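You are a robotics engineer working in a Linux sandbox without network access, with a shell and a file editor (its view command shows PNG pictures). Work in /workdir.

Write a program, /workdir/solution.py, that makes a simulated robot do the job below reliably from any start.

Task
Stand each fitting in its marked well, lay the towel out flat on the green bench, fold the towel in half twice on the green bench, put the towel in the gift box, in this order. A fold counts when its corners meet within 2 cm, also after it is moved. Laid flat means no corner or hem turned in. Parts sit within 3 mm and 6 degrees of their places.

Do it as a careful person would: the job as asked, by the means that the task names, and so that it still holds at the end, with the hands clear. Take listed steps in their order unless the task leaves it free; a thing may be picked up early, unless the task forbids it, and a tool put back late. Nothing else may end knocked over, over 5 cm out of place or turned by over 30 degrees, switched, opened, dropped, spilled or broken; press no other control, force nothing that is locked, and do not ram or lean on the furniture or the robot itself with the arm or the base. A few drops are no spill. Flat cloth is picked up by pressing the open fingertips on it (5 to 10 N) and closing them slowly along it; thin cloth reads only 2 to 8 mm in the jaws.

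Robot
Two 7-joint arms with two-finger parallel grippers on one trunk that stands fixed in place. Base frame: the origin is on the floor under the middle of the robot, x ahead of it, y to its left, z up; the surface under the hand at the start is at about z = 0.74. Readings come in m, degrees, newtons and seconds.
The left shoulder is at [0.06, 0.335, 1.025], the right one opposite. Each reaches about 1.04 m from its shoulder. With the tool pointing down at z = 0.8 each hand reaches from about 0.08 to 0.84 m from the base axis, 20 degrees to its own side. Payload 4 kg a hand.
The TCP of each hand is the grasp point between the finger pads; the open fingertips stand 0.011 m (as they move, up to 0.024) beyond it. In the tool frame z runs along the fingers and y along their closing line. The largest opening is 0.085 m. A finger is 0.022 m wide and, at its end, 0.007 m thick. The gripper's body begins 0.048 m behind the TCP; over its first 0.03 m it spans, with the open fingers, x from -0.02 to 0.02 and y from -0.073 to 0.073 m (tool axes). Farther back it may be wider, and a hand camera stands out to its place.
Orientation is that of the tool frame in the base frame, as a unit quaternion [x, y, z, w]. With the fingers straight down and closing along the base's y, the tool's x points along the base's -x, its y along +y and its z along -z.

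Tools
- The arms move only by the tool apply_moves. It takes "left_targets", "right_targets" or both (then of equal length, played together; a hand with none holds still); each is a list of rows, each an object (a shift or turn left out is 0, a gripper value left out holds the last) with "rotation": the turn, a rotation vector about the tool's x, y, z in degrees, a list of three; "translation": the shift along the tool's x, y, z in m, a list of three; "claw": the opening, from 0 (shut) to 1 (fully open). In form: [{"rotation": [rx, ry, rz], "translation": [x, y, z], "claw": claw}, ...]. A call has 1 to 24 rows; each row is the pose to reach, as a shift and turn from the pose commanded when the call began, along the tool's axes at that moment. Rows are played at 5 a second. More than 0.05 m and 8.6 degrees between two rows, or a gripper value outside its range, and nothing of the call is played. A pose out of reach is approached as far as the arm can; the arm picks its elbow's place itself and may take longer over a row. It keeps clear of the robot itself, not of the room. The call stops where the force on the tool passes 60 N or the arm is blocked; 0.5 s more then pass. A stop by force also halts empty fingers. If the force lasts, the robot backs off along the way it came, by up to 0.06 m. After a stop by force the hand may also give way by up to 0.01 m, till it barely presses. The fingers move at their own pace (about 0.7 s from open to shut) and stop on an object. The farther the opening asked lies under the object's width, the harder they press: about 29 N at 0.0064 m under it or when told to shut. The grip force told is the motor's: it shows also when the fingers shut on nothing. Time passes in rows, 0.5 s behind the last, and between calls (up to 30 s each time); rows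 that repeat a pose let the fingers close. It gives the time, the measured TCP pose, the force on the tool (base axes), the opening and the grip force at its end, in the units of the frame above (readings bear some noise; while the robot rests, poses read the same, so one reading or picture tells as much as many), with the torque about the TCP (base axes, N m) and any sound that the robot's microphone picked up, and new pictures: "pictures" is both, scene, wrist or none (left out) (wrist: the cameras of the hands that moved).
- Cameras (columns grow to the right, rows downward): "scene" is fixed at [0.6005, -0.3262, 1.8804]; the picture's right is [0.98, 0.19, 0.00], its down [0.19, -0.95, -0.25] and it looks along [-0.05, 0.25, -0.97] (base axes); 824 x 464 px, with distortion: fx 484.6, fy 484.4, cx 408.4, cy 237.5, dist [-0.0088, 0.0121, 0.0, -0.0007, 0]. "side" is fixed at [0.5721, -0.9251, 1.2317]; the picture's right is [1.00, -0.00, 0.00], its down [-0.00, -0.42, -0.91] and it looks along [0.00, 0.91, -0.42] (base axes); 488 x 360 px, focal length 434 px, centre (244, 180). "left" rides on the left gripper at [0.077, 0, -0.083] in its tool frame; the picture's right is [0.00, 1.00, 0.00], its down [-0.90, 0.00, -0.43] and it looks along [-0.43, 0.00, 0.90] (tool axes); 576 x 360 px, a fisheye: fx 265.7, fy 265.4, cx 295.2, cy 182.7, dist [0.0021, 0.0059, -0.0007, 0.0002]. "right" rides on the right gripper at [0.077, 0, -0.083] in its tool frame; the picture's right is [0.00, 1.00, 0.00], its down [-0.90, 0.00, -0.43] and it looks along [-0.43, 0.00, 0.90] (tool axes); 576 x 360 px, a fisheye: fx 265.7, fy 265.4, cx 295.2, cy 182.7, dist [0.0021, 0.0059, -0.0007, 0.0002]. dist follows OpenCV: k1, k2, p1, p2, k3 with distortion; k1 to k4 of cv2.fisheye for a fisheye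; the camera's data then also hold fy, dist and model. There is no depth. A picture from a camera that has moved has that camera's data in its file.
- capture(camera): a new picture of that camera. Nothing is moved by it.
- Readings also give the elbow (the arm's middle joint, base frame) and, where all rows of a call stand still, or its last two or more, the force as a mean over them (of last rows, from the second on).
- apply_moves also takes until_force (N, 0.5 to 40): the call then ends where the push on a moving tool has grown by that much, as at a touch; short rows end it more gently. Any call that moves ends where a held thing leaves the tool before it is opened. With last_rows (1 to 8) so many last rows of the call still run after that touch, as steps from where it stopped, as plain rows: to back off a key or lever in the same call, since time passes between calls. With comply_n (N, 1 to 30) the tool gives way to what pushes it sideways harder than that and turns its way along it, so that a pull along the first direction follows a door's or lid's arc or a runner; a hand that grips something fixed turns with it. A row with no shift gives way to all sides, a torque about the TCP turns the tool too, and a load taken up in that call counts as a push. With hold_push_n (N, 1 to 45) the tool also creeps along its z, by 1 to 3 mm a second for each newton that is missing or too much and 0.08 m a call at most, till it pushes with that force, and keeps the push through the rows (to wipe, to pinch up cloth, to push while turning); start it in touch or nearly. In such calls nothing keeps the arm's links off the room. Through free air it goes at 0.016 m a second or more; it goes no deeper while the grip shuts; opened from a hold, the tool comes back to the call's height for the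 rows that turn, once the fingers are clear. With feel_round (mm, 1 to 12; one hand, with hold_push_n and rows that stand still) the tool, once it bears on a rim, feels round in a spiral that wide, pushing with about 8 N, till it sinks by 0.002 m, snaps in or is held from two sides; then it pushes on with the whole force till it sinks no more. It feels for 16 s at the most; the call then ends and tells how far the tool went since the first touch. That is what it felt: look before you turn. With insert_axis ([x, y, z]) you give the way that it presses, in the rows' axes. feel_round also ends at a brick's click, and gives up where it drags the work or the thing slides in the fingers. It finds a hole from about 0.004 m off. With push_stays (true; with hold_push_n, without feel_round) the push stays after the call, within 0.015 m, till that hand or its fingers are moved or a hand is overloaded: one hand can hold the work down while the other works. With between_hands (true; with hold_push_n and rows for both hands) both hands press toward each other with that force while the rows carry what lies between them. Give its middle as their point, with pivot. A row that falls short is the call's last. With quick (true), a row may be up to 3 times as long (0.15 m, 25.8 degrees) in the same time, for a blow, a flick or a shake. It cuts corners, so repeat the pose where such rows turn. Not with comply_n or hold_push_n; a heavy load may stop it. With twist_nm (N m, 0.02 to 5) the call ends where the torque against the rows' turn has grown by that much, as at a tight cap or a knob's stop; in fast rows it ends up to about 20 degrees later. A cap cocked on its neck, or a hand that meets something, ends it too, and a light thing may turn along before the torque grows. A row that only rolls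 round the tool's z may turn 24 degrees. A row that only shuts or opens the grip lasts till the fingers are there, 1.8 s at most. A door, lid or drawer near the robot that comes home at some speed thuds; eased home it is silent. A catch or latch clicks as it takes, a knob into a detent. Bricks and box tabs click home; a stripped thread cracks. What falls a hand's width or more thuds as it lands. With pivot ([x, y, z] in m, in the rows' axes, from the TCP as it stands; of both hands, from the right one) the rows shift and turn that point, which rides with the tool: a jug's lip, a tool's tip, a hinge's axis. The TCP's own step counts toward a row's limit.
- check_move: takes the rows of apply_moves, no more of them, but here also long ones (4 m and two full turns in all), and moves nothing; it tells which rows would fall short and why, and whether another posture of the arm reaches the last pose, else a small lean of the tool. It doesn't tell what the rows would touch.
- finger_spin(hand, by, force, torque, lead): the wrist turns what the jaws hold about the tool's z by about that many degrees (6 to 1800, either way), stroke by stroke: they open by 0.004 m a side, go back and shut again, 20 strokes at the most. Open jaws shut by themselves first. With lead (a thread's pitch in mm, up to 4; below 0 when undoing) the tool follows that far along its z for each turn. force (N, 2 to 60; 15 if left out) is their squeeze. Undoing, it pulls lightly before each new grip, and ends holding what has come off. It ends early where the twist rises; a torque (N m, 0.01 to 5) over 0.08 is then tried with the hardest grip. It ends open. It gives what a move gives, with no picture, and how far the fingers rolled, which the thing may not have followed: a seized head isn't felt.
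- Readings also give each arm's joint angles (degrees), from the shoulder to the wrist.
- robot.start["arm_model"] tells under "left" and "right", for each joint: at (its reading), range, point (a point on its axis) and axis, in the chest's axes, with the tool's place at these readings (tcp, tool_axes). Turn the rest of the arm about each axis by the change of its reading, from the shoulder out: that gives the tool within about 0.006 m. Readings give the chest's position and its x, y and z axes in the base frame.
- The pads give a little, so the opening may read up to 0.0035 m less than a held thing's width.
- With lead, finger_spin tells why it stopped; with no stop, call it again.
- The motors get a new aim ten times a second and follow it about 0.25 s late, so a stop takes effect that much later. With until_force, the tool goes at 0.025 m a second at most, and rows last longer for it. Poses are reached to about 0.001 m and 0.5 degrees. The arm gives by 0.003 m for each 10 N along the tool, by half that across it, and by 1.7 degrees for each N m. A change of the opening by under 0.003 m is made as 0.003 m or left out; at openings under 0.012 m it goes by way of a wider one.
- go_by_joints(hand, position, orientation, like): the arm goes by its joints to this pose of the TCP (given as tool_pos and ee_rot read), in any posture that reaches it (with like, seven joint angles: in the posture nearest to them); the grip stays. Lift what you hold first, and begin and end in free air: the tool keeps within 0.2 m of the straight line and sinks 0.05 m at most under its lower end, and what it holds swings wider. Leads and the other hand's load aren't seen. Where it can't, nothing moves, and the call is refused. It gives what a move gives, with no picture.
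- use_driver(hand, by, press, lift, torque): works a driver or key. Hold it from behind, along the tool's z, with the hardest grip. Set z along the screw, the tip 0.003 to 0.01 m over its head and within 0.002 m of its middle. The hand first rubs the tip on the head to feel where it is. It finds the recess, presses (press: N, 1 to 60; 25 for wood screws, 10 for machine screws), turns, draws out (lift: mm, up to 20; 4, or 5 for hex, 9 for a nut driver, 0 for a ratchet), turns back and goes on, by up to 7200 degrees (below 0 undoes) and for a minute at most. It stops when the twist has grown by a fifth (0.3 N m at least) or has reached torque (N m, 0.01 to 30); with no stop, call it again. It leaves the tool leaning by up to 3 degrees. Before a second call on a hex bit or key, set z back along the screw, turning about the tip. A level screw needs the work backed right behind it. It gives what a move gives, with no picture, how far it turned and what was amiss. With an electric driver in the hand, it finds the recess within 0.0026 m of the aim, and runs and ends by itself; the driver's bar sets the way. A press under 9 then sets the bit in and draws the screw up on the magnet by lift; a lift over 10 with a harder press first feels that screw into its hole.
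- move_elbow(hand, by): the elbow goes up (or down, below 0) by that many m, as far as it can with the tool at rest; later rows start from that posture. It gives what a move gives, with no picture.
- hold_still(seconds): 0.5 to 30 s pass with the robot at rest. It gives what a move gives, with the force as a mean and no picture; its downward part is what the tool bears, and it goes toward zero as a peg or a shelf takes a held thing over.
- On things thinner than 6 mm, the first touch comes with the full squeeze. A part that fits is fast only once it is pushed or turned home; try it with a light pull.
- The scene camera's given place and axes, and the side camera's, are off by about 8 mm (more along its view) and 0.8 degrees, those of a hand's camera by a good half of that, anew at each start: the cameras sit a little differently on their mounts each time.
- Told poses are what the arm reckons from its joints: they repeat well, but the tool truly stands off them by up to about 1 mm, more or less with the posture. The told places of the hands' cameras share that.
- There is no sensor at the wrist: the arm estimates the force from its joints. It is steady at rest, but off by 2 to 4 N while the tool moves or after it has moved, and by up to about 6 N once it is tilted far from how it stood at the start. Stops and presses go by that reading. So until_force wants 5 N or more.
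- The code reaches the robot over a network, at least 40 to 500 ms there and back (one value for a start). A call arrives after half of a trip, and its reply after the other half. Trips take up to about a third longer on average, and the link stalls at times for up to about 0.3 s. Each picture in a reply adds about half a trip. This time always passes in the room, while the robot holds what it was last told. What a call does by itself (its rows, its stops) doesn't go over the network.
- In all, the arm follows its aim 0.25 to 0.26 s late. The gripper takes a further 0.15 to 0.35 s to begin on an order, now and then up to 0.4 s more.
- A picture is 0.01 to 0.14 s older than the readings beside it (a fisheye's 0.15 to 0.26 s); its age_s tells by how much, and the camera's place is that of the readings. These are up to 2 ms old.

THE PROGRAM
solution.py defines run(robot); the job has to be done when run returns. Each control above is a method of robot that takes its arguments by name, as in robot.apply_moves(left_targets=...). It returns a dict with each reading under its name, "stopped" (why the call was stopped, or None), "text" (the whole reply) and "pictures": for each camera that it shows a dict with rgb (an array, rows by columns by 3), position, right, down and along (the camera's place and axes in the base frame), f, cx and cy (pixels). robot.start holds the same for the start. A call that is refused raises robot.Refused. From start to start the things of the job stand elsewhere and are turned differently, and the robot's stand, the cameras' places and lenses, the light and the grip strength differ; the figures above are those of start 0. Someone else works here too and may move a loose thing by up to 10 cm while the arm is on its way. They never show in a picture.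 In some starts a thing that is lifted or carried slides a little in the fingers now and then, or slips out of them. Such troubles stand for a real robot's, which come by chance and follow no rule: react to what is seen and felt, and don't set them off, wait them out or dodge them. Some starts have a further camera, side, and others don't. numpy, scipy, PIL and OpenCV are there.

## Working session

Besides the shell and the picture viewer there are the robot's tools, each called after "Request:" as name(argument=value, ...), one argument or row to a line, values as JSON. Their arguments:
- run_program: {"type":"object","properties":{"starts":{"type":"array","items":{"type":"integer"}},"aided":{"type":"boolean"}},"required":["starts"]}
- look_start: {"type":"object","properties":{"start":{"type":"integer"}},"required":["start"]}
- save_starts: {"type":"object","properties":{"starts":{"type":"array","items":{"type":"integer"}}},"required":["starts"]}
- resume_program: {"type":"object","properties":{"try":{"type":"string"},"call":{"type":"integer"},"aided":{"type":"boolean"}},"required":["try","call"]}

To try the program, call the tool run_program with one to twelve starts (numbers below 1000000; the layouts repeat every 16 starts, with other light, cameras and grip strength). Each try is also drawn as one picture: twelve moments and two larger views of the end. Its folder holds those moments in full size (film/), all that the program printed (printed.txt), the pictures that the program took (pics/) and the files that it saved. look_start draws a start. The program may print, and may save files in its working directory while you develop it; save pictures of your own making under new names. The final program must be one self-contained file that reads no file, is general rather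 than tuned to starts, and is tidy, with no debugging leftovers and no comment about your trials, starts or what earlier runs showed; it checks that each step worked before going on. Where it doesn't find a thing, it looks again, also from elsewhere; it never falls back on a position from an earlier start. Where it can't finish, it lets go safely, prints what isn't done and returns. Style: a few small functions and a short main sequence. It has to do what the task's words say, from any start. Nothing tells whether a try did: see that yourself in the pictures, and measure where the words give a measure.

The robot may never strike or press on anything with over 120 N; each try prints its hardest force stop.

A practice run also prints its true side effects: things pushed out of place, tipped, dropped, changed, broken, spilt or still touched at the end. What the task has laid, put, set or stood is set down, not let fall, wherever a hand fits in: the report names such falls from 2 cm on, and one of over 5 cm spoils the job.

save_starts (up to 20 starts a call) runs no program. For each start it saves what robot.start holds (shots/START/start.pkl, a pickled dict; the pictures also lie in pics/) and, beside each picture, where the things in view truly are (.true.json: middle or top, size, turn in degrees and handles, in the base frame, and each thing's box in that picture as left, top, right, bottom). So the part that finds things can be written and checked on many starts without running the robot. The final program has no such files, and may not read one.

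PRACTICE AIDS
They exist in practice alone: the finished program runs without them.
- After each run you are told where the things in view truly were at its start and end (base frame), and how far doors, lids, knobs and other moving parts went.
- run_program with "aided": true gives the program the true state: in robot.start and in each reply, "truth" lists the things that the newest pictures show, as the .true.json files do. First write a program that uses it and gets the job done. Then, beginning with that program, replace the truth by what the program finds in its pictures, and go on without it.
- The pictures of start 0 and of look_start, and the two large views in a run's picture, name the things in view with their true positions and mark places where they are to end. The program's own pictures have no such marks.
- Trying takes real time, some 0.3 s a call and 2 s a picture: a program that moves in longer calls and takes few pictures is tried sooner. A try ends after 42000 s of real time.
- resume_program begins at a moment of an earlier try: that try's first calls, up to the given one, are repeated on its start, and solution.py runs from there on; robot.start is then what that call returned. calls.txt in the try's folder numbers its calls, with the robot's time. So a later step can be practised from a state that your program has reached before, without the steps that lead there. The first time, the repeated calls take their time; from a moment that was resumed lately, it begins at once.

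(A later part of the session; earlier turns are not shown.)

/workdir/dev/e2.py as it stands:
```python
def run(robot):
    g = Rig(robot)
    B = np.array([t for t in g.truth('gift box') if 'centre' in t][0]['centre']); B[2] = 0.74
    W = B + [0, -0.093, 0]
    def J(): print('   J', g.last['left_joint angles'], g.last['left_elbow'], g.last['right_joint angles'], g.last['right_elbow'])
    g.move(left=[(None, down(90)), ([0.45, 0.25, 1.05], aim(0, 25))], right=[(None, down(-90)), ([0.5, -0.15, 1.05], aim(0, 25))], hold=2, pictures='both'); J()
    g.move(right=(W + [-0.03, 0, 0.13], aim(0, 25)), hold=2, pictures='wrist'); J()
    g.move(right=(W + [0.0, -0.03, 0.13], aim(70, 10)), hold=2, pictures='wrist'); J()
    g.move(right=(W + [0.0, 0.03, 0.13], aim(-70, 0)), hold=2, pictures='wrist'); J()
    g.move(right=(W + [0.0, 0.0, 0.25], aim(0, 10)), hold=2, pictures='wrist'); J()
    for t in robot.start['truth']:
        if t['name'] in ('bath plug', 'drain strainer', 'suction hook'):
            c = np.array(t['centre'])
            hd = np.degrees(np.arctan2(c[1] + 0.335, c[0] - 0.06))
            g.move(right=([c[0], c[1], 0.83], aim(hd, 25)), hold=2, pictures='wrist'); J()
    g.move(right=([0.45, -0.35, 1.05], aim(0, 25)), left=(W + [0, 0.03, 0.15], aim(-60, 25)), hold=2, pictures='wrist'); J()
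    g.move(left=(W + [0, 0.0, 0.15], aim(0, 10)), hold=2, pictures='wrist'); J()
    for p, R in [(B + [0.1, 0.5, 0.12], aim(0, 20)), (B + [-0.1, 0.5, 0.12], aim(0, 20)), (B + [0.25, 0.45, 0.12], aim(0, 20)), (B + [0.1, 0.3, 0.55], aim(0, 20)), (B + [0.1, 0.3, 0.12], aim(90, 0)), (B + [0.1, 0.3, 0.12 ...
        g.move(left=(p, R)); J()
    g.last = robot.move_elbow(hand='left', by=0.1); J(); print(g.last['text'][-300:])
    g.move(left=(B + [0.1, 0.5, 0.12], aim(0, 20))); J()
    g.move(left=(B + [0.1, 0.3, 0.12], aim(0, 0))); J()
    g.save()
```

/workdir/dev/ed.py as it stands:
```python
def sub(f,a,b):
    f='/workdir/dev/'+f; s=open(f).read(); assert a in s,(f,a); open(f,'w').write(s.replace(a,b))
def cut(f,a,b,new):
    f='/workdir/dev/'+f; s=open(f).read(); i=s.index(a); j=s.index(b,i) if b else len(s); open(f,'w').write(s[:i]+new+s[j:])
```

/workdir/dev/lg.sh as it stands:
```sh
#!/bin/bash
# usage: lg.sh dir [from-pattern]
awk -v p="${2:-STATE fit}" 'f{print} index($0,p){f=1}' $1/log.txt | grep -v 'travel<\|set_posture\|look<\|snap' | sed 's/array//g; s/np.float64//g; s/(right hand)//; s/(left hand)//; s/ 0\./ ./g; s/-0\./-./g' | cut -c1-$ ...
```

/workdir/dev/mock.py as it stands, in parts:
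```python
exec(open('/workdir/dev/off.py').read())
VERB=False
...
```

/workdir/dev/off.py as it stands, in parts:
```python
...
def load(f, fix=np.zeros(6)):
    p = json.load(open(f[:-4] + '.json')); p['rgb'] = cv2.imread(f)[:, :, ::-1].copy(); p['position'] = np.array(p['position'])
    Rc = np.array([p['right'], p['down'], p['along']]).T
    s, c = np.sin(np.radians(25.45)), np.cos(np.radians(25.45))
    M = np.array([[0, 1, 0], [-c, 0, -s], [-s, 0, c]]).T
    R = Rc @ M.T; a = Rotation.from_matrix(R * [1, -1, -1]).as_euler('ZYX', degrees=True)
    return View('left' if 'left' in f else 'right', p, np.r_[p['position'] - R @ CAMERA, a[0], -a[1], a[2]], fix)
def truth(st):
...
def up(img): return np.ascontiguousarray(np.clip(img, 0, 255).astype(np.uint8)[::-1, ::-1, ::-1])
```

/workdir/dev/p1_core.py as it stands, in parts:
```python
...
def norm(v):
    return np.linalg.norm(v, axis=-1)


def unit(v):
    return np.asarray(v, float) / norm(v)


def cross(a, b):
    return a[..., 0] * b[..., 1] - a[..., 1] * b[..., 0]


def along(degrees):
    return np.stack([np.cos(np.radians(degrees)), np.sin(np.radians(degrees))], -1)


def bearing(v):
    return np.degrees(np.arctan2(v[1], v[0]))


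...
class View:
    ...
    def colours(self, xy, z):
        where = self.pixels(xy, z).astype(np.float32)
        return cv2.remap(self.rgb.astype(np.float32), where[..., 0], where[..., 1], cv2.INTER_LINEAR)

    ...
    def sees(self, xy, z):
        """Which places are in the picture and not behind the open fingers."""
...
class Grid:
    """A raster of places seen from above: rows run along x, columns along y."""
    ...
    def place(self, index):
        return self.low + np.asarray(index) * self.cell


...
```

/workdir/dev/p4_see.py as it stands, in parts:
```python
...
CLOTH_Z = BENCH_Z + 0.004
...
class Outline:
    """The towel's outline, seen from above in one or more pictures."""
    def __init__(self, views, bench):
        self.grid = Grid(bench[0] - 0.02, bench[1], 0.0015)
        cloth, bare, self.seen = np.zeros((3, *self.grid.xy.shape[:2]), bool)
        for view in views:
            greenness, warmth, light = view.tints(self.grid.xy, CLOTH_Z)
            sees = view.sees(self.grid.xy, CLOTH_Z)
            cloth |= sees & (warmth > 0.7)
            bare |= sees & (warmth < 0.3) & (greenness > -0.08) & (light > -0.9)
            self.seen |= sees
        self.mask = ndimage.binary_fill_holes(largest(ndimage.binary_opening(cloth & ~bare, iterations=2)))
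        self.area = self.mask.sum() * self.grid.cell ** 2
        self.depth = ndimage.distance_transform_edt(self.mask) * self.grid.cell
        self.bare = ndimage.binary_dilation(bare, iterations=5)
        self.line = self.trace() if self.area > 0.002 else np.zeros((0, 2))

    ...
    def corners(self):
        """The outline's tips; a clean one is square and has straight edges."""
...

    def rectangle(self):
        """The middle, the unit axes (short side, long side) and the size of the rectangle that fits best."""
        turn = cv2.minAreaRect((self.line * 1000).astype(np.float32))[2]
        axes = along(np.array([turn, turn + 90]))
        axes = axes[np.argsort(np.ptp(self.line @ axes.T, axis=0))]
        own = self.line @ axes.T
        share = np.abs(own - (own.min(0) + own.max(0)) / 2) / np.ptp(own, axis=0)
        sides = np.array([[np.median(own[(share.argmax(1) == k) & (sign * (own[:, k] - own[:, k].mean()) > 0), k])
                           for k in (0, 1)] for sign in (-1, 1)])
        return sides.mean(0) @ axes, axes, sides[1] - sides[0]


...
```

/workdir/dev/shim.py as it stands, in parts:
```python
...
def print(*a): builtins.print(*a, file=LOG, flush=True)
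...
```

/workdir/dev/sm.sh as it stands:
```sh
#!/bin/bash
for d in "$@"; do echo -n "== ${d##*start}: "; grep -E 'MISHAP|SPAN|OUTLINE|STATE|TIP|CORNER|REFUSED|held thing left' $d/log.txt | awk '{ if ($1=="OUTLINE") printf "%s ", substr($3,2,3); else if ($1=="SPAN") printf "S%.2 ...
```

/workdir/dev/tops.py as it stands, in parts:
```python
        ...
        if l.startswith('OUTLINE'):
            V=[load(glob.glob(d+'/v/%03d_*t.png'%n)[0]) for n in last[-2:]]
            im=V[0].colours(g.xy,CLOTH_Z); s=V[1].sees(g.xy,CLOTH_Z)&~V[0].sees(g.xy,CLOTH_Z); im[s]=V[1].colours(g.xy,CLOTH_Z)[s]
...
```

View /tmp/a.png

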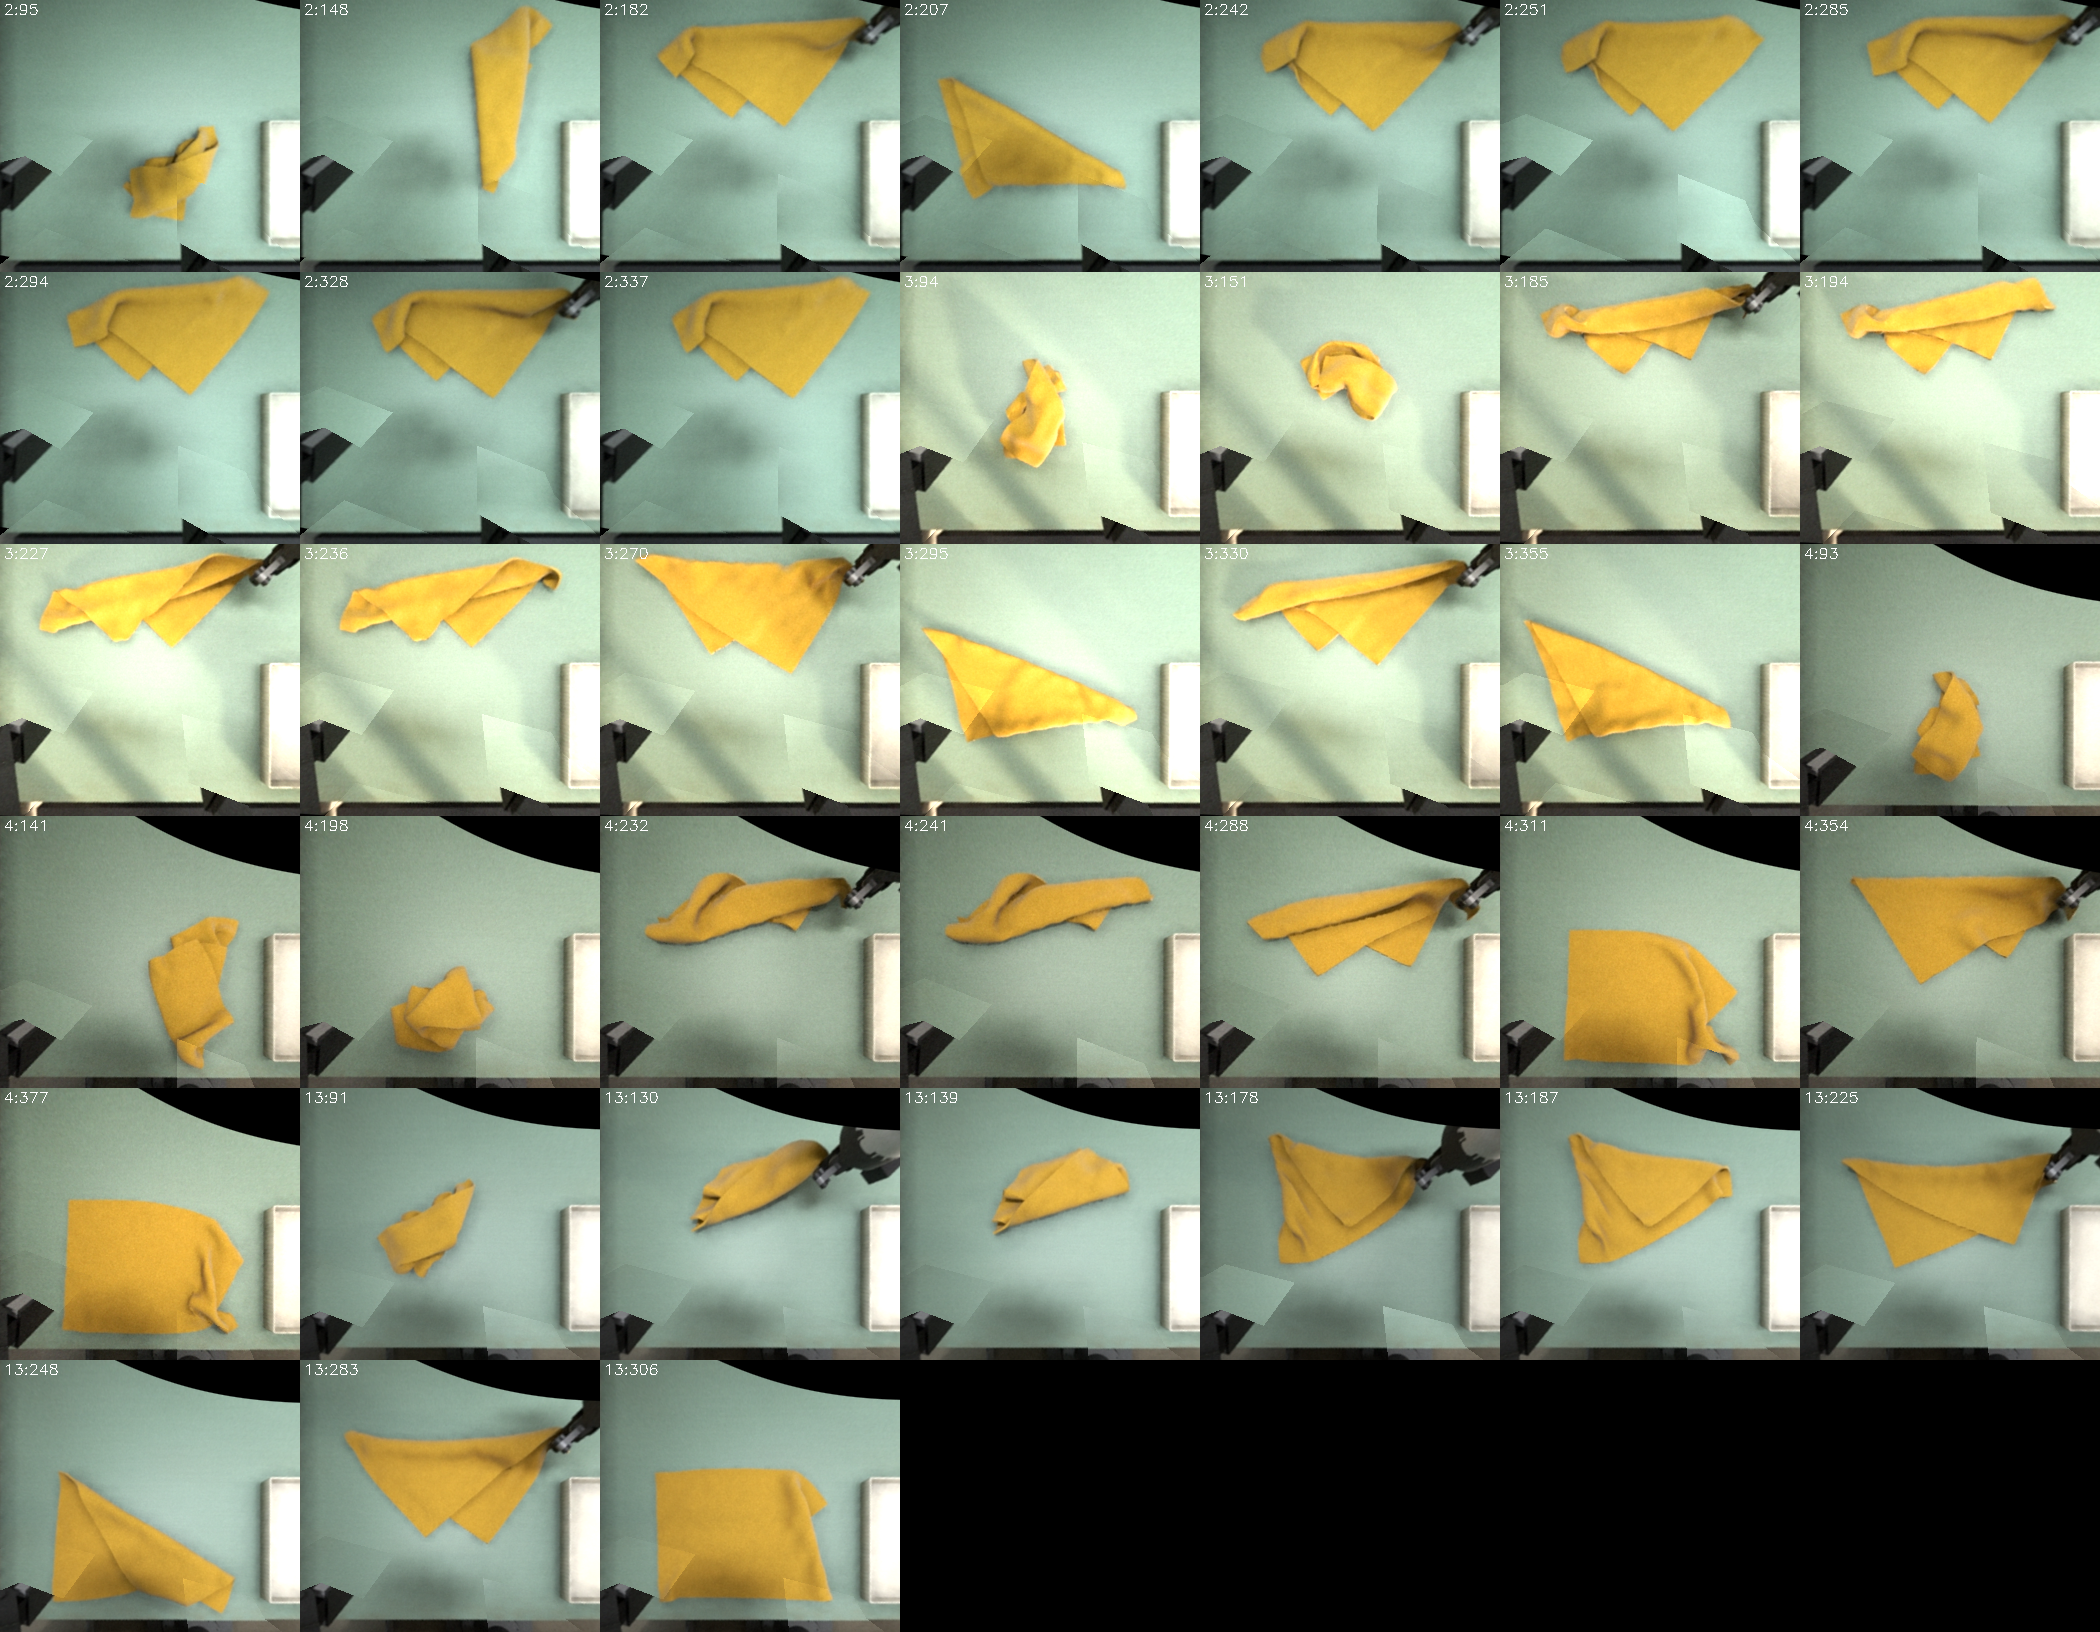

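```bash
cd /workdir; ls -l --time-style=full-iso runs/010_start7 runs/009_start1 | cut -c30-; ls -l --time-style=full-iso runs/010_start7/v | sed -n '2p;$p' | cut -c30-; uptime; dev/lg.sh runs/010_start7 "STATE fold2" 190 | head -8
```

```text
214 1970-01-01 00:00:00.000000000 +0000 calls.txt
096 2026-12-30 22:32:56.922972062 +0000 film
455 1970-01-01 00:00:00.000000000 +0000 film.png
492 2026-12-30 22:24:35.899054952 +0000 fold1.pkl
489 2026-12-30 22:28:26.237816845 +0000 fold2.pkl
514 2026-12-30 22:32:34.790973056 +0000 log.txt
096 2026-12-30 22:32:34.775627765 +0000 pics
  0 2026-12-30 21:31:01.716085863 +0000 printed.txt
270 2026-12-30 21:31:01.131404197 +0000 solution.py
096 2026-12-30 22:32:34.798973056 +0000 v



368 1970-01-01 00:00:00.000000000 +0000 calls.txt
096 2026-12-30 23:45:31.758776491 +0000 film
173 1970-01-01 00:00:00.000000000 +0000 film.png
495 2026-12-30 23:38:21.494145537 +0000 fold1.pkl
499 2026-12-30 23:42:27.092701706 +0000 fold2.pkl
761 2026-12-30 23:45:10.894777428 +0000 log.txt
096 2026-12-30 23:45:10.887790046 +0000 pics
  0 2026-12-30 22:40:40.940600599 +0000 printed.txt
318 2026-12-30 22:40:40.421152074 +0000 solution.py
096 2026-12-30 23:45:10.906777428 +0000 v
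77 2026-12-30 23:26:46.696495965 +0000 246_left.json
25 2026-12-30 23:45:10.906777428 +0000 322_side.png
 23:47:04 up 16:02,  0 users,  load average: 0.00, 0.01, 0.00
299 572s(5) pinch<pinch_end R .5118 .1106 .7973 h-3 t0 r0 w70.4 F1,1,0  
300 574s(13) pinch<pinch_end R .5121 .1110 .7689 h-4 t0 r0 w70.7 F1,-0,5 !9 : the force on the tool changed by as much as  
      T [[.573 .084 .744] [.58 .086 .751] [.573 .072 .756] [.565 .09 .761]] .26 .79
301 578s(20) pinch<pinch_end R .5166 .1416 .7744 h-4 t0 r0 w11.6 F0,-5,14  
      T [[.574 .086 .743] [.563 .101 .761] [.557 .099 .76] [.571 .149 .799]] .24 .803
302 578s(5) lift<pinch R .5153 .1414 .7766 h-4 t0 r0 w11.6 F2,-2,5  
      T [[.574 .086 .743] [.563 .101 .762] [.556 .099 .761] [.57 .143 .802]] .24 .804
      T [[.574 .086 .743] [.563 .101 .762] [.556 .099 .761] [.57 .144 .802]] .24 .804
```

```bash
cd /workdir; cat dev/mock.py /tmp/t8.py; python3 - <<'E'
import sys; sys.path.insert(0,'/workdir/dev')
from ed import *
sub('p4_see.py',"""        cloth, bare, self.seen = np.zeros((3, *self.grid.xy.shape[:2]), bool)
""","""        self.views = views
        cloth, bare = np.zeros((2, *self.grid.xy.shape[:2]), bool)
""")
sub('p4_see.py',"            self.seen |= sees\n","")
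sub('p4_see.py',"        self.depth = ndimage.distance_transform_edt(self.mask) * self.grid.cell\n","")
sub('p4_see.py',"    def rectangle(self):",'''    def seam(self, start, way):
        """How plainly a hem shows that runs on over the cloth from a place."""
        lengths, offsets = np.arange(0.02, 0.1, 0.0015)[:, None, None], np.arange(-0.012, 0.012, 0.001)[:, None]
        strengths = []
        for view, turn in itertools.product(self.views, bearing(way) + np.arange(-12, 13, 1.5)):
            places = start + lengths * along(turn) + offsets * along(turn + 90)
            light = np.log(view.colours(places, CLOTH_Z + 0.003)[..., :2].sum(-1) + 16)
            detail = ndimage.gaussian_filter1d(light, 1.2, axis=1, order=2)
            strengths.append(np.abs(np.median(detail, axis=0))[5:-5].max() * view.sees(places, CLOTH_Z).all())
        return max(strengths)

    def rectangle(self):''')
E
cat > /tmp/w.py <<'E'
exec(open('/workdir/dev/off.py').read())
import re
ims=[]
for d in sorted(glob.glob('/workdir/runs/00[78]_start*')):
    L=open(d+'/log.txt').read().splitlines(); last=[]; grip=None
    if not os.path.exists(d+'/fit.pkl'): continue
    S=pickle.load(open(d+'/fit.pkl','rb')); log=dict(pickle.load(open(d+'/log.pkl','rb')))
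    for k,l in enumerate(L):
        if 'PIC' in l and 'look' in l: last.append(int(l.split()[0]))
        if l.startswith('dist'):
            V=[load(glob.glob(d+'/v/%03d_*t.png'%n)[0],S['fix']['left']) for n in last[-2:]]
            o=Outline(V,S['bench']); r=log[last[-1]]; grip=(np.array(r['right_tool_pos'])+Rotation.from_quat(r['right_ee_rot']).as_matrix()[:,2]*.023)[:2]
            cs=[c for c in o.corners() if c.clean]
            B=[c for c in cs if .295<norm(c.point-grip)<.395 and (c.edges@unit(grip-c.point)).max()>.9]
            D=[c for c in cs if .17<norm(c.point-grip)<.29 and (c.edges@unit(grip-c.point)).max()>.9]
            if not B or not D: continue
            B=B[0];D=D[0]; eb=max(B.edges,key=lambda e:e@(grip-B.point)); ed=min(D.edges,key=lambda e:e@(grip-D.point))
            notch=B.point+eb*cross(D.point-B.point,ed)/cross(eb,ed)
            sb,sd=o.seam(notch,eb),o.seam(notch,ed)
            nxt=[x for x in L[k:] if x.startswith('OUTLINE')][0][13:17]
            g=Grid(notch-(.12,.17),notch+(.17,.17),.0011); im=up(V[0].colours(g.xy,CLOTH_Z))
            cv2.putText(im,'%s:%d B%.0f D%.0f ->%s'%(d[-10:].replace('start',''),last[-1],sb*1e4,sd*1e4,nxt),(3,14),0,.45,(0,0,0),1); ims.append(im)
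h,w=np.min([i.shape[:2] for i in ims],0);cols=5; M=np.zeros((h*((len(ims)+cols-1)//cols),w*cols,3),np.uint8)
for k,i in enumerate(ims): M[k//cols*h:k//cols*h+h,k%cols*w:k%cols*w+w]=i[:h,:w]
cv2.imwrite('/tmp/a.png',M)
E
python3 /tmp/w.py
```

```text
exec(open('/workdir/dev/off.py').read())
VERB=False
class Mock:
    class Refused(Exception): pass
    def __init__(s,cx,cy,st=0):
        s.start=pickle.load(open(f'/workdir/shots/{st}/start.pkl','rb')); s.arms={h:Arm(s.start,h) for h in HANDS}
        s.q={h:np.radians(s.start[h+'_joint angles']) for h in HANDS}; s.w={h:OPEN for h in HANDS}; s.t=0; s.worst=(9,''); s.n=0
        s.bench=np.array([[cx-.3,cy-.465],[cx+.3,cy+.465]]); s.box=np.array([cx-.14,cy-.215,0])
        for a in s.arms.values(): a.walls=s.bench[1]
    def reply(s):
        r={'stopped':None,'pictures':{}}
        for h in HANDS:
            p,R,_,_=s.arms[h].forward(s.q[h]); r[h+'_tool_pos']=p; r[h+'_ee_rot']=Rotation.from_matrix(R).as_quat(); r[h+'_width']=max(s.w[h],.004); r[h+'_joint angles']=np.degrees(s.q[h])
        return r
    def who(s):
        fr=sys._getframe(2); w=[]
        while fr: w.append(fr.f_code.co_name); fr=fr.f_back
        return '<'.join([x for x in w if x not in('move','stay','carry','<module>')][:2])
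    def apply_moves(s,**kw):
        hs=[h for h in HANDS if h+'_targets' in kw]; o={h:s.arms[h].forward(s.q[h])[:2] for h in hs}; least=9; jump=0
        for i in range(len(kw[hs[0]+'_targets'])):
            for h in hs:
                r=kw[h+'_targets'][i]; p=o[h][0]+o[h][1]@r['translation']; R=o[h][1]@Rotation.from_rotvec(r['rotation'],degrees=True).as_matrix()
                if 'until_force' in kw: p[2]=max(p[2],.765)
                a=Rotation.from_matrix(R*[1,-1,-1]).as_euler('ZYX',degrees=True)*[1,-1,1]
                q=s.arms[h].solve(s.q[h],np.r_[p,a]); assert q is not None
                jump=max(jump,np.abs(q-s.q[h]).max()); s.q[h]=q; s.w[h]=r.get('claw',s.w[h]/OPEN)*OPEN
            least=min(least,*[s.arms[h].slack(s.q[h],s.arms[OTHER[h]].balls(s.q[OTHER[h]])) for h in hs]); s.t+=.2
        s.t+=.6; s.worst=min(s.worst,(least,s.who()))
        if VERB or least<0.01 or jump>.6: builtins.print('   ',s.who(),'%.3f jump%.0f'%(least,np.degrees(jump)),*[(h[0],np.degrees(s.q[h]).round().astype(int).tolist()) for h in hs])
        return s.reply()
    def move_elbow(s,hand,by):
        a=s.arms[hand]; p,R,_,_=a.forward(s.q[hand]); pose=np.r_[p,Rotation.from_matrix(R*[1,-1,-1]).as_euler('ZYX',degrees=True)*[1,-1,1]]
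        for e in np.linspace(s.q[hand][2],0,6):
            q=a.solve(s.q[hand],pose,e)
            if q is not None: s.q[hand]=q
        s.t+=2; return s.reply()
    def go_by_joints(s,hand,like,**kw):
        d=np.abs(np.radians(like)-s.q[hand]).max(); s.q[hand]=np.radians(like); s.t+=2+2*d
        if VERB: builtins.print('    JOINTS',hand,np.round(like))
        return s.reply()
import builtins
def snap(rig): pass
def mockrig(cx,cy):
    m=Mock(cx,cy); rig=Rig(m); rig.note(m.reply())
    for a in rig.arms.values(): a.walls=m.bench[1]
    rig.move({"left": pose_at((0.5, 0.22), 1.05, 0, 25), "right": pose_at((0.5, -0.18), 1.05, 0, 25)}, OPEN)
    for h in HANDS: rig.park(h)
    class V: pass
    def look(h):
        v=V(); p=rig.pose(h); v.position=p[:3]+axes_of(p)@CAMERA; return v
    rig.look=look
    return m,rig,Site(m.bench,m.box)
BENCHES=[(.485,.02),(.485,.12),(.56,.07),(.635,.02),(.635,.12)]
exec(open('/workdir/dev/mock.py').read())
def print(*a): pass
def show(*a): pass
class Fake(Outline):
    def __init__(s,pts,bench):
        s.grid=Grid(bench[0]-.02,bench[1],.0015); m=np.zeros(s.grid.xy.shape[:2],np.uint8)
        cv2.fillPoly(m,[np.round((np.array(pts)-s.grid.low)/s.grid.cell).astype(np.int32)[:,::-1]],1); s.mask=m>0; s.area=s.mask.sum()*s.grid.cell**2; s.bare=np.ones_like(s.mask); s.line=s.trace()
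def rect(c,a,b,ang=0): return c+np.array([[-a,-b],[a,-b],[a,b],[-a,b]])/2@along(np.array([ang,ang+90]))
import traceback
_scan=scan
def scan(rig,hand,site,centre,distance=.42):
    for sh in (0,-.3*distance): rig.look_at(hand,centre+(sh,0),distance)
    return NEXT()
def stage(name,f):
    m.worst=(9,''); t=m.t
    try: f()
    except Mishap as e: builtins.print('  MISHAP',name,e,[f.name for f in traceback.extract_tb(e.__traceback__)][2:]); recover(rig,site)
    builtins.print('  ',name,'t %.0f'%(m.t-t),'%.3f %s'%m.worst)
if __name__=='__main__':
  for cx,cy in BENCHES:
    m,rig,site=mockrig(cx,cy); builtins.print(cx,cy); B=m.bench
    for L in (.17,.27,.36,.46):
        hanging_tips=lambda v,u: [(v.position,rig.tip('left')+(.01,-.02,-L-.02))]
        def NEXT():
            g=rig.tip('right')[:2]; return Fake([g,g+(0,.45),g+.37*along(124)],B)
        stage('heap%.2f'%L,lambda:(survey_towel(rig,site),spread_heap(rig,site,Fake(rect(site.middle+(.05,0),.15,.15,20),B),0)))
    for ang in (-15,15):
        NEXT=lambda:Fake(rect(site.middle,.27,.4,ang)+np.array([[0,1],[0,0],[0,0],[0,-1]])*ang*.0007,B)
        stage('edge',lambda:spread_by_edge(rig,site,*long_edge(survey_towel(rig,site))))
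    NEXT=lambda:Fake(rect(site.middle,.27,.4,5),B)
    stage('fold1',lambda:fold_lengthwise(rig,site,survey_towel(rig,site)))
    NEXT=lambda:Fake(rect(site.middle+(.06,-.11),.4,.135,3),B)
    stage('fold2',lambda:fold_across(rig,site,survey_towel(rig,site)))
    NEXT=lambda:Fake(rect(site.middle-(.02,.11),.2,.135,5),B)
    stage('box',lambda:(lambda o:(box_towel(rig,site,o),rig.park('left'),scan(rig,'right',site,site.box[:2],.33),rig.park('right')))(survey_towel(rig,site)))
```

View /tmp/a.png

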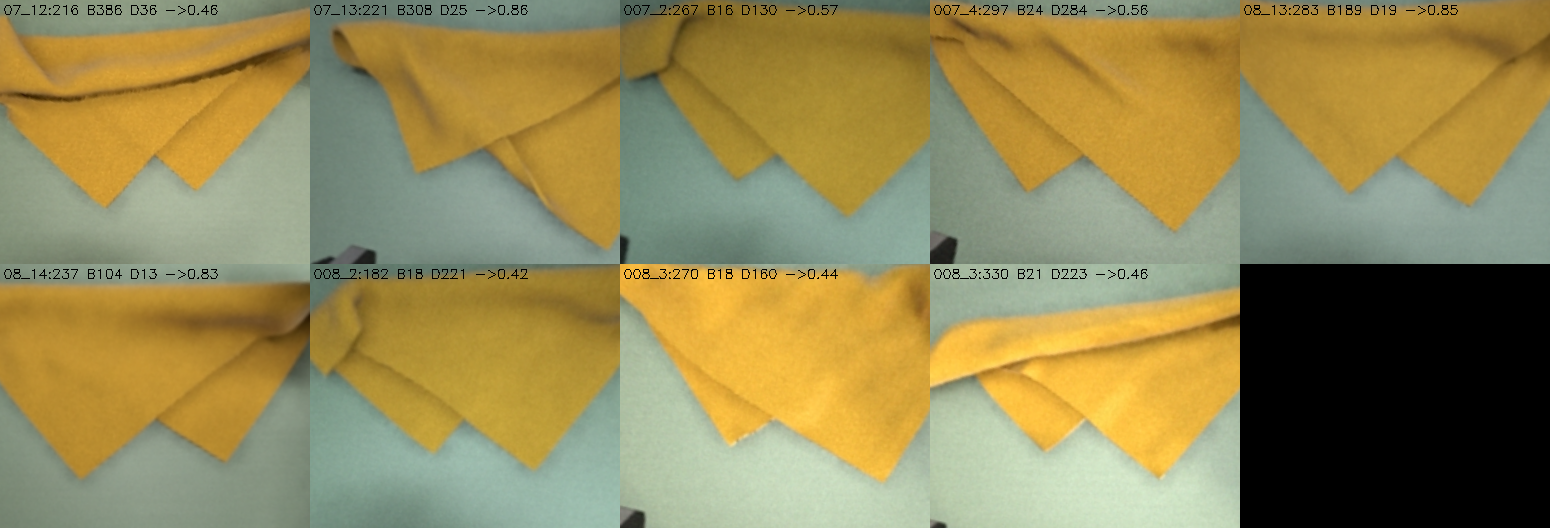

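```bash
cd /workdir; for s in 007_start0 008_start5 008_start11; do echo == $s; grep -B3 -A2 'held thing' runs/$s/log.txt | cut -c1-170; done; grep -h 'held thing left' runs/00[78]*/log.txt | cut -c1-110 | grep -v fitting; python3 - <<'E'
import pickle
for s in ('007_start0','008_start5','008_start11'):
    L=pickle.load(open(f'/workdir/runs/{s}/log.pkl','rb')); last={}
    print(s)
    for n,r in L:
        for t in r.get('truth') or []:
            if t.get('tilt',0)>3 or (t['name']=='bath plug' and s[-2:]=='11'):
                k=(t['name'],str(t['centre']))
                if k not in last: last[k]=1; print(' ',n,t)
E
ls runs/007_start0/v runs/008_start5/v runs/008_start11/v | grep png | tr '\n' ' '
```

```text
== 007_start0
61 129s(3) pick_fitting<stand_fitting R 0.7553 -0.0707 0.7883 h20 t15 r0 w41.6 F-0,-0,-1  
62 131s(5) pick_fitting<stand_fitting R 0.7554 -0.0706 0.7886 h20 t15 r0 w22.0 F-0,-0,-1  
63 133s(7) pick_fitting<stand_fitting R 0.7552 -0.0707 0.8343 h21 t15 r-0 w22.0 F1,-2,0  
64 134s(5) stand_fitting<stand_fittings R 0.6380 -0.1341 0.8356 h18 t15 r-0 w0.0 F-1,1,-1 !5 (right hand): the held thing left the tool; the commanded  
65 136s(3) let_go<stand_fitting R 0.6379 -0.1340 0.8356 h18 t15 r-0 w20.0 F-1,0,-1  
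66 137s(3) lift<let_go R 0.6378 -0.1344 0.8959 h18 t15 r-0 w20.0 F-0,-1,0  
== 008_start5
28 77s(6) pick_fitting<stand_fitting R 0.5580 -0.1198 0.7797 h23 t45 r0 w42.0 F-2,0,3  
29 78s(3) pick_fitting<stand_fitting R 0.5595 -0.1195 0.7803 h23 t45 r0 w42.0 F-3,0,4  
30 80s(6) pick_fitting<stand_fitting R 0.5594 -0.1197 0.7803 h23 t45 r0 w16.0 F-2,-0,4  
31 81s(5) pick_fitting<stand_fitting R 0.5585 -0.1206 0.8256 h23 t45 r-0 w0.0 F-3,0,3 !4 (right hand): the held thing left the tool; the commanded  
32 83s(4) let_go<pick_fitting R 0.5586 -0.1205 0.8259 h23 t45 r-0 w19.9 F-3,-0,3  
33 84s(3) lift<let_go R 0.5581 -0.1205 0.8857 h23 t45 r-0 w19.9 F-2,0,2  
--
89 184s(2) pick_fitting<stand_fitting R 0.6715 -0.0727 0.7886 h25 t15 r-0 w42.4 F-2,-1,2  
90 186s(6) pick_fitting<stand_fitting R 0.6716 -0.0728 0.7885 h25 t15 r-0 w22.0 F-2,-1,2  
91 188s(5) pick_fitting<stand_fitting R 0.6719 -0.0734 0.8346 h24 t15 r0 w18.8 F-2,-1,2  
92 189s(2) stand_fitting<stand_fittings R 0.6654 -0.0759 0.8358 h23 t15 r0 w0.0 F-1,-1,1 !1 (right hand): the held thing left the tool; the commanded  
93 190s(3) let_go<stand_fitting R 0.6653 -0.0760 0.8362 h23 t15 r0 w19.9 F-1,0,1  
94 191s(3) lift<let_go R 0.6653 -0.0765 0.8954 h23 t15 r0 w19.9 F-2,-1,2  
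== 008_start11
52 119s(3) pick_fitting<stand_fitting R 0.5097 0.0395 0.7831 h39 t25 r-0 w41.6 F0,-0,1  
53 121s(5) pick_fitting<stand_fitting R 0.5107 0.0389 0.7830 h39 t25 r0 w15.7 F-0,-0,1  
54 122s(5) pick_fitting<stand_fitting R 0.5098 0.0389 0.8294 h39 t25 r-0 w15.7 F-0,1,-1  
55 124s(6) stand_fitting<stand_fittings R 0.4193 -0.0507 0.8302 h-4 t25 r-0 w0.0 F-0,-1,0 !6 (right hand): the held thing left the tool; the commanded  
56 125s(4) let_go<stand_fitting R 0.4189 -0.0507 0.8303 h-3 t25 r-0 w19.9 F1,-0,1  
57 127s(3) lift<let_go R 0.4190 -0.0506 0.8906 h-3 t25 r-0 w19.9 F-0,-0,-1  
250 449s(11) pinch<pinch_tip L 0.5089 0.0784 0.7606 h-59 t0 r-0 w49.6 F0,-1,0 !4 (left hand): the held thing l
255 449s(5) pinch<pinch_tip L 0.5997 0.3577 0.7604 h-75 t-0 r0 w52.5 F-1,1,-0 !4 (left hand): the held thing l
170 360s(10) pinch<pinch_tip L 0.6313 -0.0671 0.7607 h-97 t0 r-0 w52.4 F0,1,0 !4 (left hand): the held thing l
343 735s(19) pinch<pinch_across L 0.3869 0.1772 0.7739 h83 t-10 r-1 w38.8 F-0,-1,5 !6 (left hand): the held th
246 458s(5) lift<pinch L 0.3297 0.3978 0.7741 h-17 t-0 r0 w0.3 F2,1,1 !1 (left hand): the held thing left the 
211 410s(5) pinch<pinch_tip L 0.3505 0.0397 0.7611 h-122 t-0 r-0 w52.8 F-0,-1,2 !4 (left hand): the held thing
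299 627s(10) pinch<pinch_tip L 0.3698 0.0720 0.7621 h-104 t-0 r0 w44.0 F1,-1,4 !5 (left hand): the held thing 
007_start0
  64 {'name': 'suction hook', 'centre': [0.717, -0.086, 0.754], 'size': [0.035, 0.035, 0.038], 'yaw': 139.0, 'tilt': 102, 'foot_top_z': [0.731, 0.776]}
008_start5
  75 {'name': 'suction hook', 'centre': [0.342, -0.249, 0.806], 'size': [0.035, 0.035, 0.038], 'yaw': 33.0, 'tilt': 5, 'foot_top_z': [0.786, 0.827]}
  77 {'name': 'suction hook', 'centre': [0.373, -0.288, 0.806], 'size': [0.035, 0.035, 0.038], 'yaw': 34.0, 'tilt': 5, 'foot_top_z': [0.786, 0.826]}
  78 {'name': 'suction hook', 'centre': [0.372, -0.289, 0.777], 'size': [0.035, 0.035, 0.038], 'yaw': 33.0, 'tilt': 4, 'foot_top_z': [0.757, 0.798]}
  79 {'name': 'suction hook', 'centre': [0.373, -0.287, 0.778], 'size': [0.035, 0.035, 0.038], 'yaw': 33.0, 'tilt': 4, 'foot_top_z': [0.757, 0.798]}
  80 {'name': 'suction hook', 'centre': [0.373, -0.287, 0.774], 'size': [0.035, 0.035, 0.038], 'yaw': 34.0, 'tilt': 5, 'foot_top_z': [0.754, 0.795]}
  81 {'name': 'suction hook', 'centre': [0.585, -0.292, 0.772], 'size': [0.035, 0.035, 0.038], 'yaw': 91.0, 'tilt': 4, 'foot_top_z': [0.751, 0.792]}
  82 {'name': 'suction hook', 'centre': [0.585, -0.292, 0.76], 'size': [0.035, 0.035, 0.038], 'yaw': 91.0, 'tilt': 4, 'foot_top_z': [0.74, 0.781]}
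  91 {'name': 'suction hook', 'centre': [0.65, -0.081, 0.776], 'size': [0.035, 0.035, 0.038], 'yaw': -110.0, 'tilt': 63, 'foot_top_z': [0.747, 0.805]}
  92 {'name': 'suction hook', 'centre': [0.614, -0.09, 0.754], 'size': [0.035, 0.035, 0.038], 'yaw': -50.0, 'tilt': 102, 'foot_top_z': [0.726, 0.782]}
008_start11
  1 {'name': 'bath plug', 'centre': [0.516, 0.043, 0.757], 'size': [0.038, 0.038, 0.034], 'yaw': -132.0, 'tilt': 0, 'foot_top_z': [0.74, 0.774]}
  35 {'name': 'bath plug', 'centre': [0.517, 0.043, 0.803], 'size': [0.038, 0.038, 0.034], 'yaw': -132.0, 'tilt': 0, 'foot_top_z': [0.786, 0.82]}
  36 {'name': 'bath plug', 'centre': [0.283, -0.192, 0.796], 'size': [0.038, 0.038, 0.034], 'yaw': 121.0, 'tilt': 0, 'foot_top_z': [0.779, 0.813]}
  37 {'name': 'bath plug', 'centre': [0.283, -0.191, 0.796], 'size': [0.038, 0.038, 0.034], 'yaw': 121.0, 'tilt': 0, 'foot_top_z': [0.779, 0.813]}
  38 {'name': 'bath plug', 'centre': [0.301, -0.239, 0.795], 'size': [0.038, 0.038, 0.034], 'yaw': 121.0, 'tilt': 1, 'foot_top_z': [0.778, 0.812]}
  39 {'name': 'bath plug', 'centre': [0.303, -0.239, 0.766], 'size': [0.038, 0.038, 0.034], 'yaw': 121.0, 'tilt': 0, 'foot_top_z': [0.749, 0.783]}
  40 {'name': 'bath plug', 'centre': [0.301, -0.239, 0.765], 'size': [0.038, 0.038, 0.034], 'yaw': 121.0, 'tilt': 0, 'foot_top_z': [0.748, 0.782]}
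  41 {'name': 'bath plug', 'centre': [0.301, -0.238, 0.761], 'size': [0.038, 0.038, 0.034], 'yaw': 120.0, 'tilt': 0, 'foot_top_z': [0.744, 0.778]}
  42 {'name': 'bath plug', 'centre': [0.515, 0.043, 0.761], 'size': [0.038, 0.038, 0.034], 'yaw': -131.0, 'tilt': 0, 'foot_top_z': [0.743, 0.778]}
  43 {'name': 'bath plug', 'centre': [0.515, 0.044, 0.757], 'size': [0.038, 0.038, 0.034], 'yaw': -132.0, 'tilt': 0, 'foot_top_z': [0.74, 0.774]}
  54 {'name': 'bath plug', 'centre': [0.515, 0.043, 0.804], 'size': [0.038, 0.038, 0.034], 'yaw': -132.0, 'tilt': 0, 'foot_top_z': [0.787, 0.821]}
  55 {'name': 'bath plug', 'centre': [0.455, -0.044, 0.758], 'size': [0.038, 0.038, 0.034], 'yaw': 170.0, 'tilt': 118, 'foot_top_z': [0.729, 0.788]}
003_left.png 004_right.png 006_right.png 009_left.png 012_left.png 016_right.png 018_right.png 021_right.png 023_right.png 026_right.png 028_right.png 035_right.png 043_right.png 050_right.png 058_right.png 068_right.png 075_right.png 084_left.png 087_right.png 089_right.png 091_right.png 094_left.png 097_right.png 099_right.png 102_left.png 105_right.png 107_right.png 109_right.png 112_left.png 115_right.png 117_right.png 120_left.png 123_right.png 003_left.png 004_right.png 006_right.png 009_left.png 012_left.png 016_right.png 018_right.png 021_right.png 023_right.png 027_left.png 030_right.png 037_right.png 047_right.png 049_right.png 061_left.png 064_right.png 067_left.png 070_right.png 073_left.png 076_right.png 079_left.png 082_right.png 085_left.png 088_right.png 091_left.png 003_left.png 004_right.png 006_right.png 009_left.png 012_left.png 016_right.png 018_right.png 021_right.png 023_right.png 026_right.png 036_left.png 039_right.png 046_right.png 054_right.png 061_right.png 069_right.png 076_right.png 086_right.png 097_right.png 099_right.png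 106_right.png 114_right.png 117_left.png 120_right.png 122_right.png 125_left.png 128_right.png 130_right.png 132_right.png 135_left.png 138_right.png 140_right.png 143_left.png 146_right.png 148_right.png 150_right.png 153_left.png 
```

```bash
cd /workdir; cat > /tmp/f.py <<'E'
exec(open('/workdir/dev/off.py').read())
ims=[]
def add(f,xy):
    v=load('/workdir/runs/'+f); g=Grid(np.array(xy)-.045,np.array(xy)+.045,.0003); im=up(v.colours(g.xy,.752))[:300,:300].copy()
    cv2.putText(im,f[-22:]+' h%.2f'%(v.position[2]-.74),(3,14),0,.4,(0,0,255),1); ims.append(im)
for f in ('075','087','089','091'): add('007_start0/v/%s_right.png'%f,(.717,-.086))
add('008_start5/v/097_right.png' if 0 else '008_start11/v/097_right.png',(.614,-.09))
for d in ('008_start5','008_start11'):
    for f in sorted(glob.glob('/workdir/runs/%s/v/*t.png'%d)):
        n=int(os.path.basename(f)[:3])
        if d[-1]=='5' and n in(97,99,106,114) or d[-2:]=='11' and n in (61,64,70): add(f[14:],(.614,-.09) if d[-1]=='5' else (.455,-.044))
add('007_start0/v/028_right.png',truth(0)['bath plug'][0]);add('007_start0/v/043_right.png',truth(0)['drain strainer'][0])
while len(ims)%5: ims.append(ims[0]*0)
cv2.imwrite('/tmp/a.png',np.vstack([np.hstack(ims[i:i+5]) for i in range(0,len(ims),5)]))
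E
ls runs/008_start5/v | grep png | tr '\n' ' '; sed -i "/^add('008_start5/d" /tmp/f.py; python3 /tmp/f.py
```

```text
003_left.png 004_right.png 006_right.png 009_left.png 012_left.png 016_right.png 018_right.png 021_right.png 023_right.png 026_right.png 036_left.png 039_right.png 046_right.png 054_right.png 061_right.png 069_right.png 076_right.png 086_right.png 097_right.png 099_right.png 106_right.png 114_right.png 117_left.png 120_right.png 122_right.png 125_left.png 128_right.png 130_right.png 132_right.png 135_left.png 138_right.png 140_right.png 143_left.png 146_right.png 148_right.png 150_right.png 153_left.png 
```

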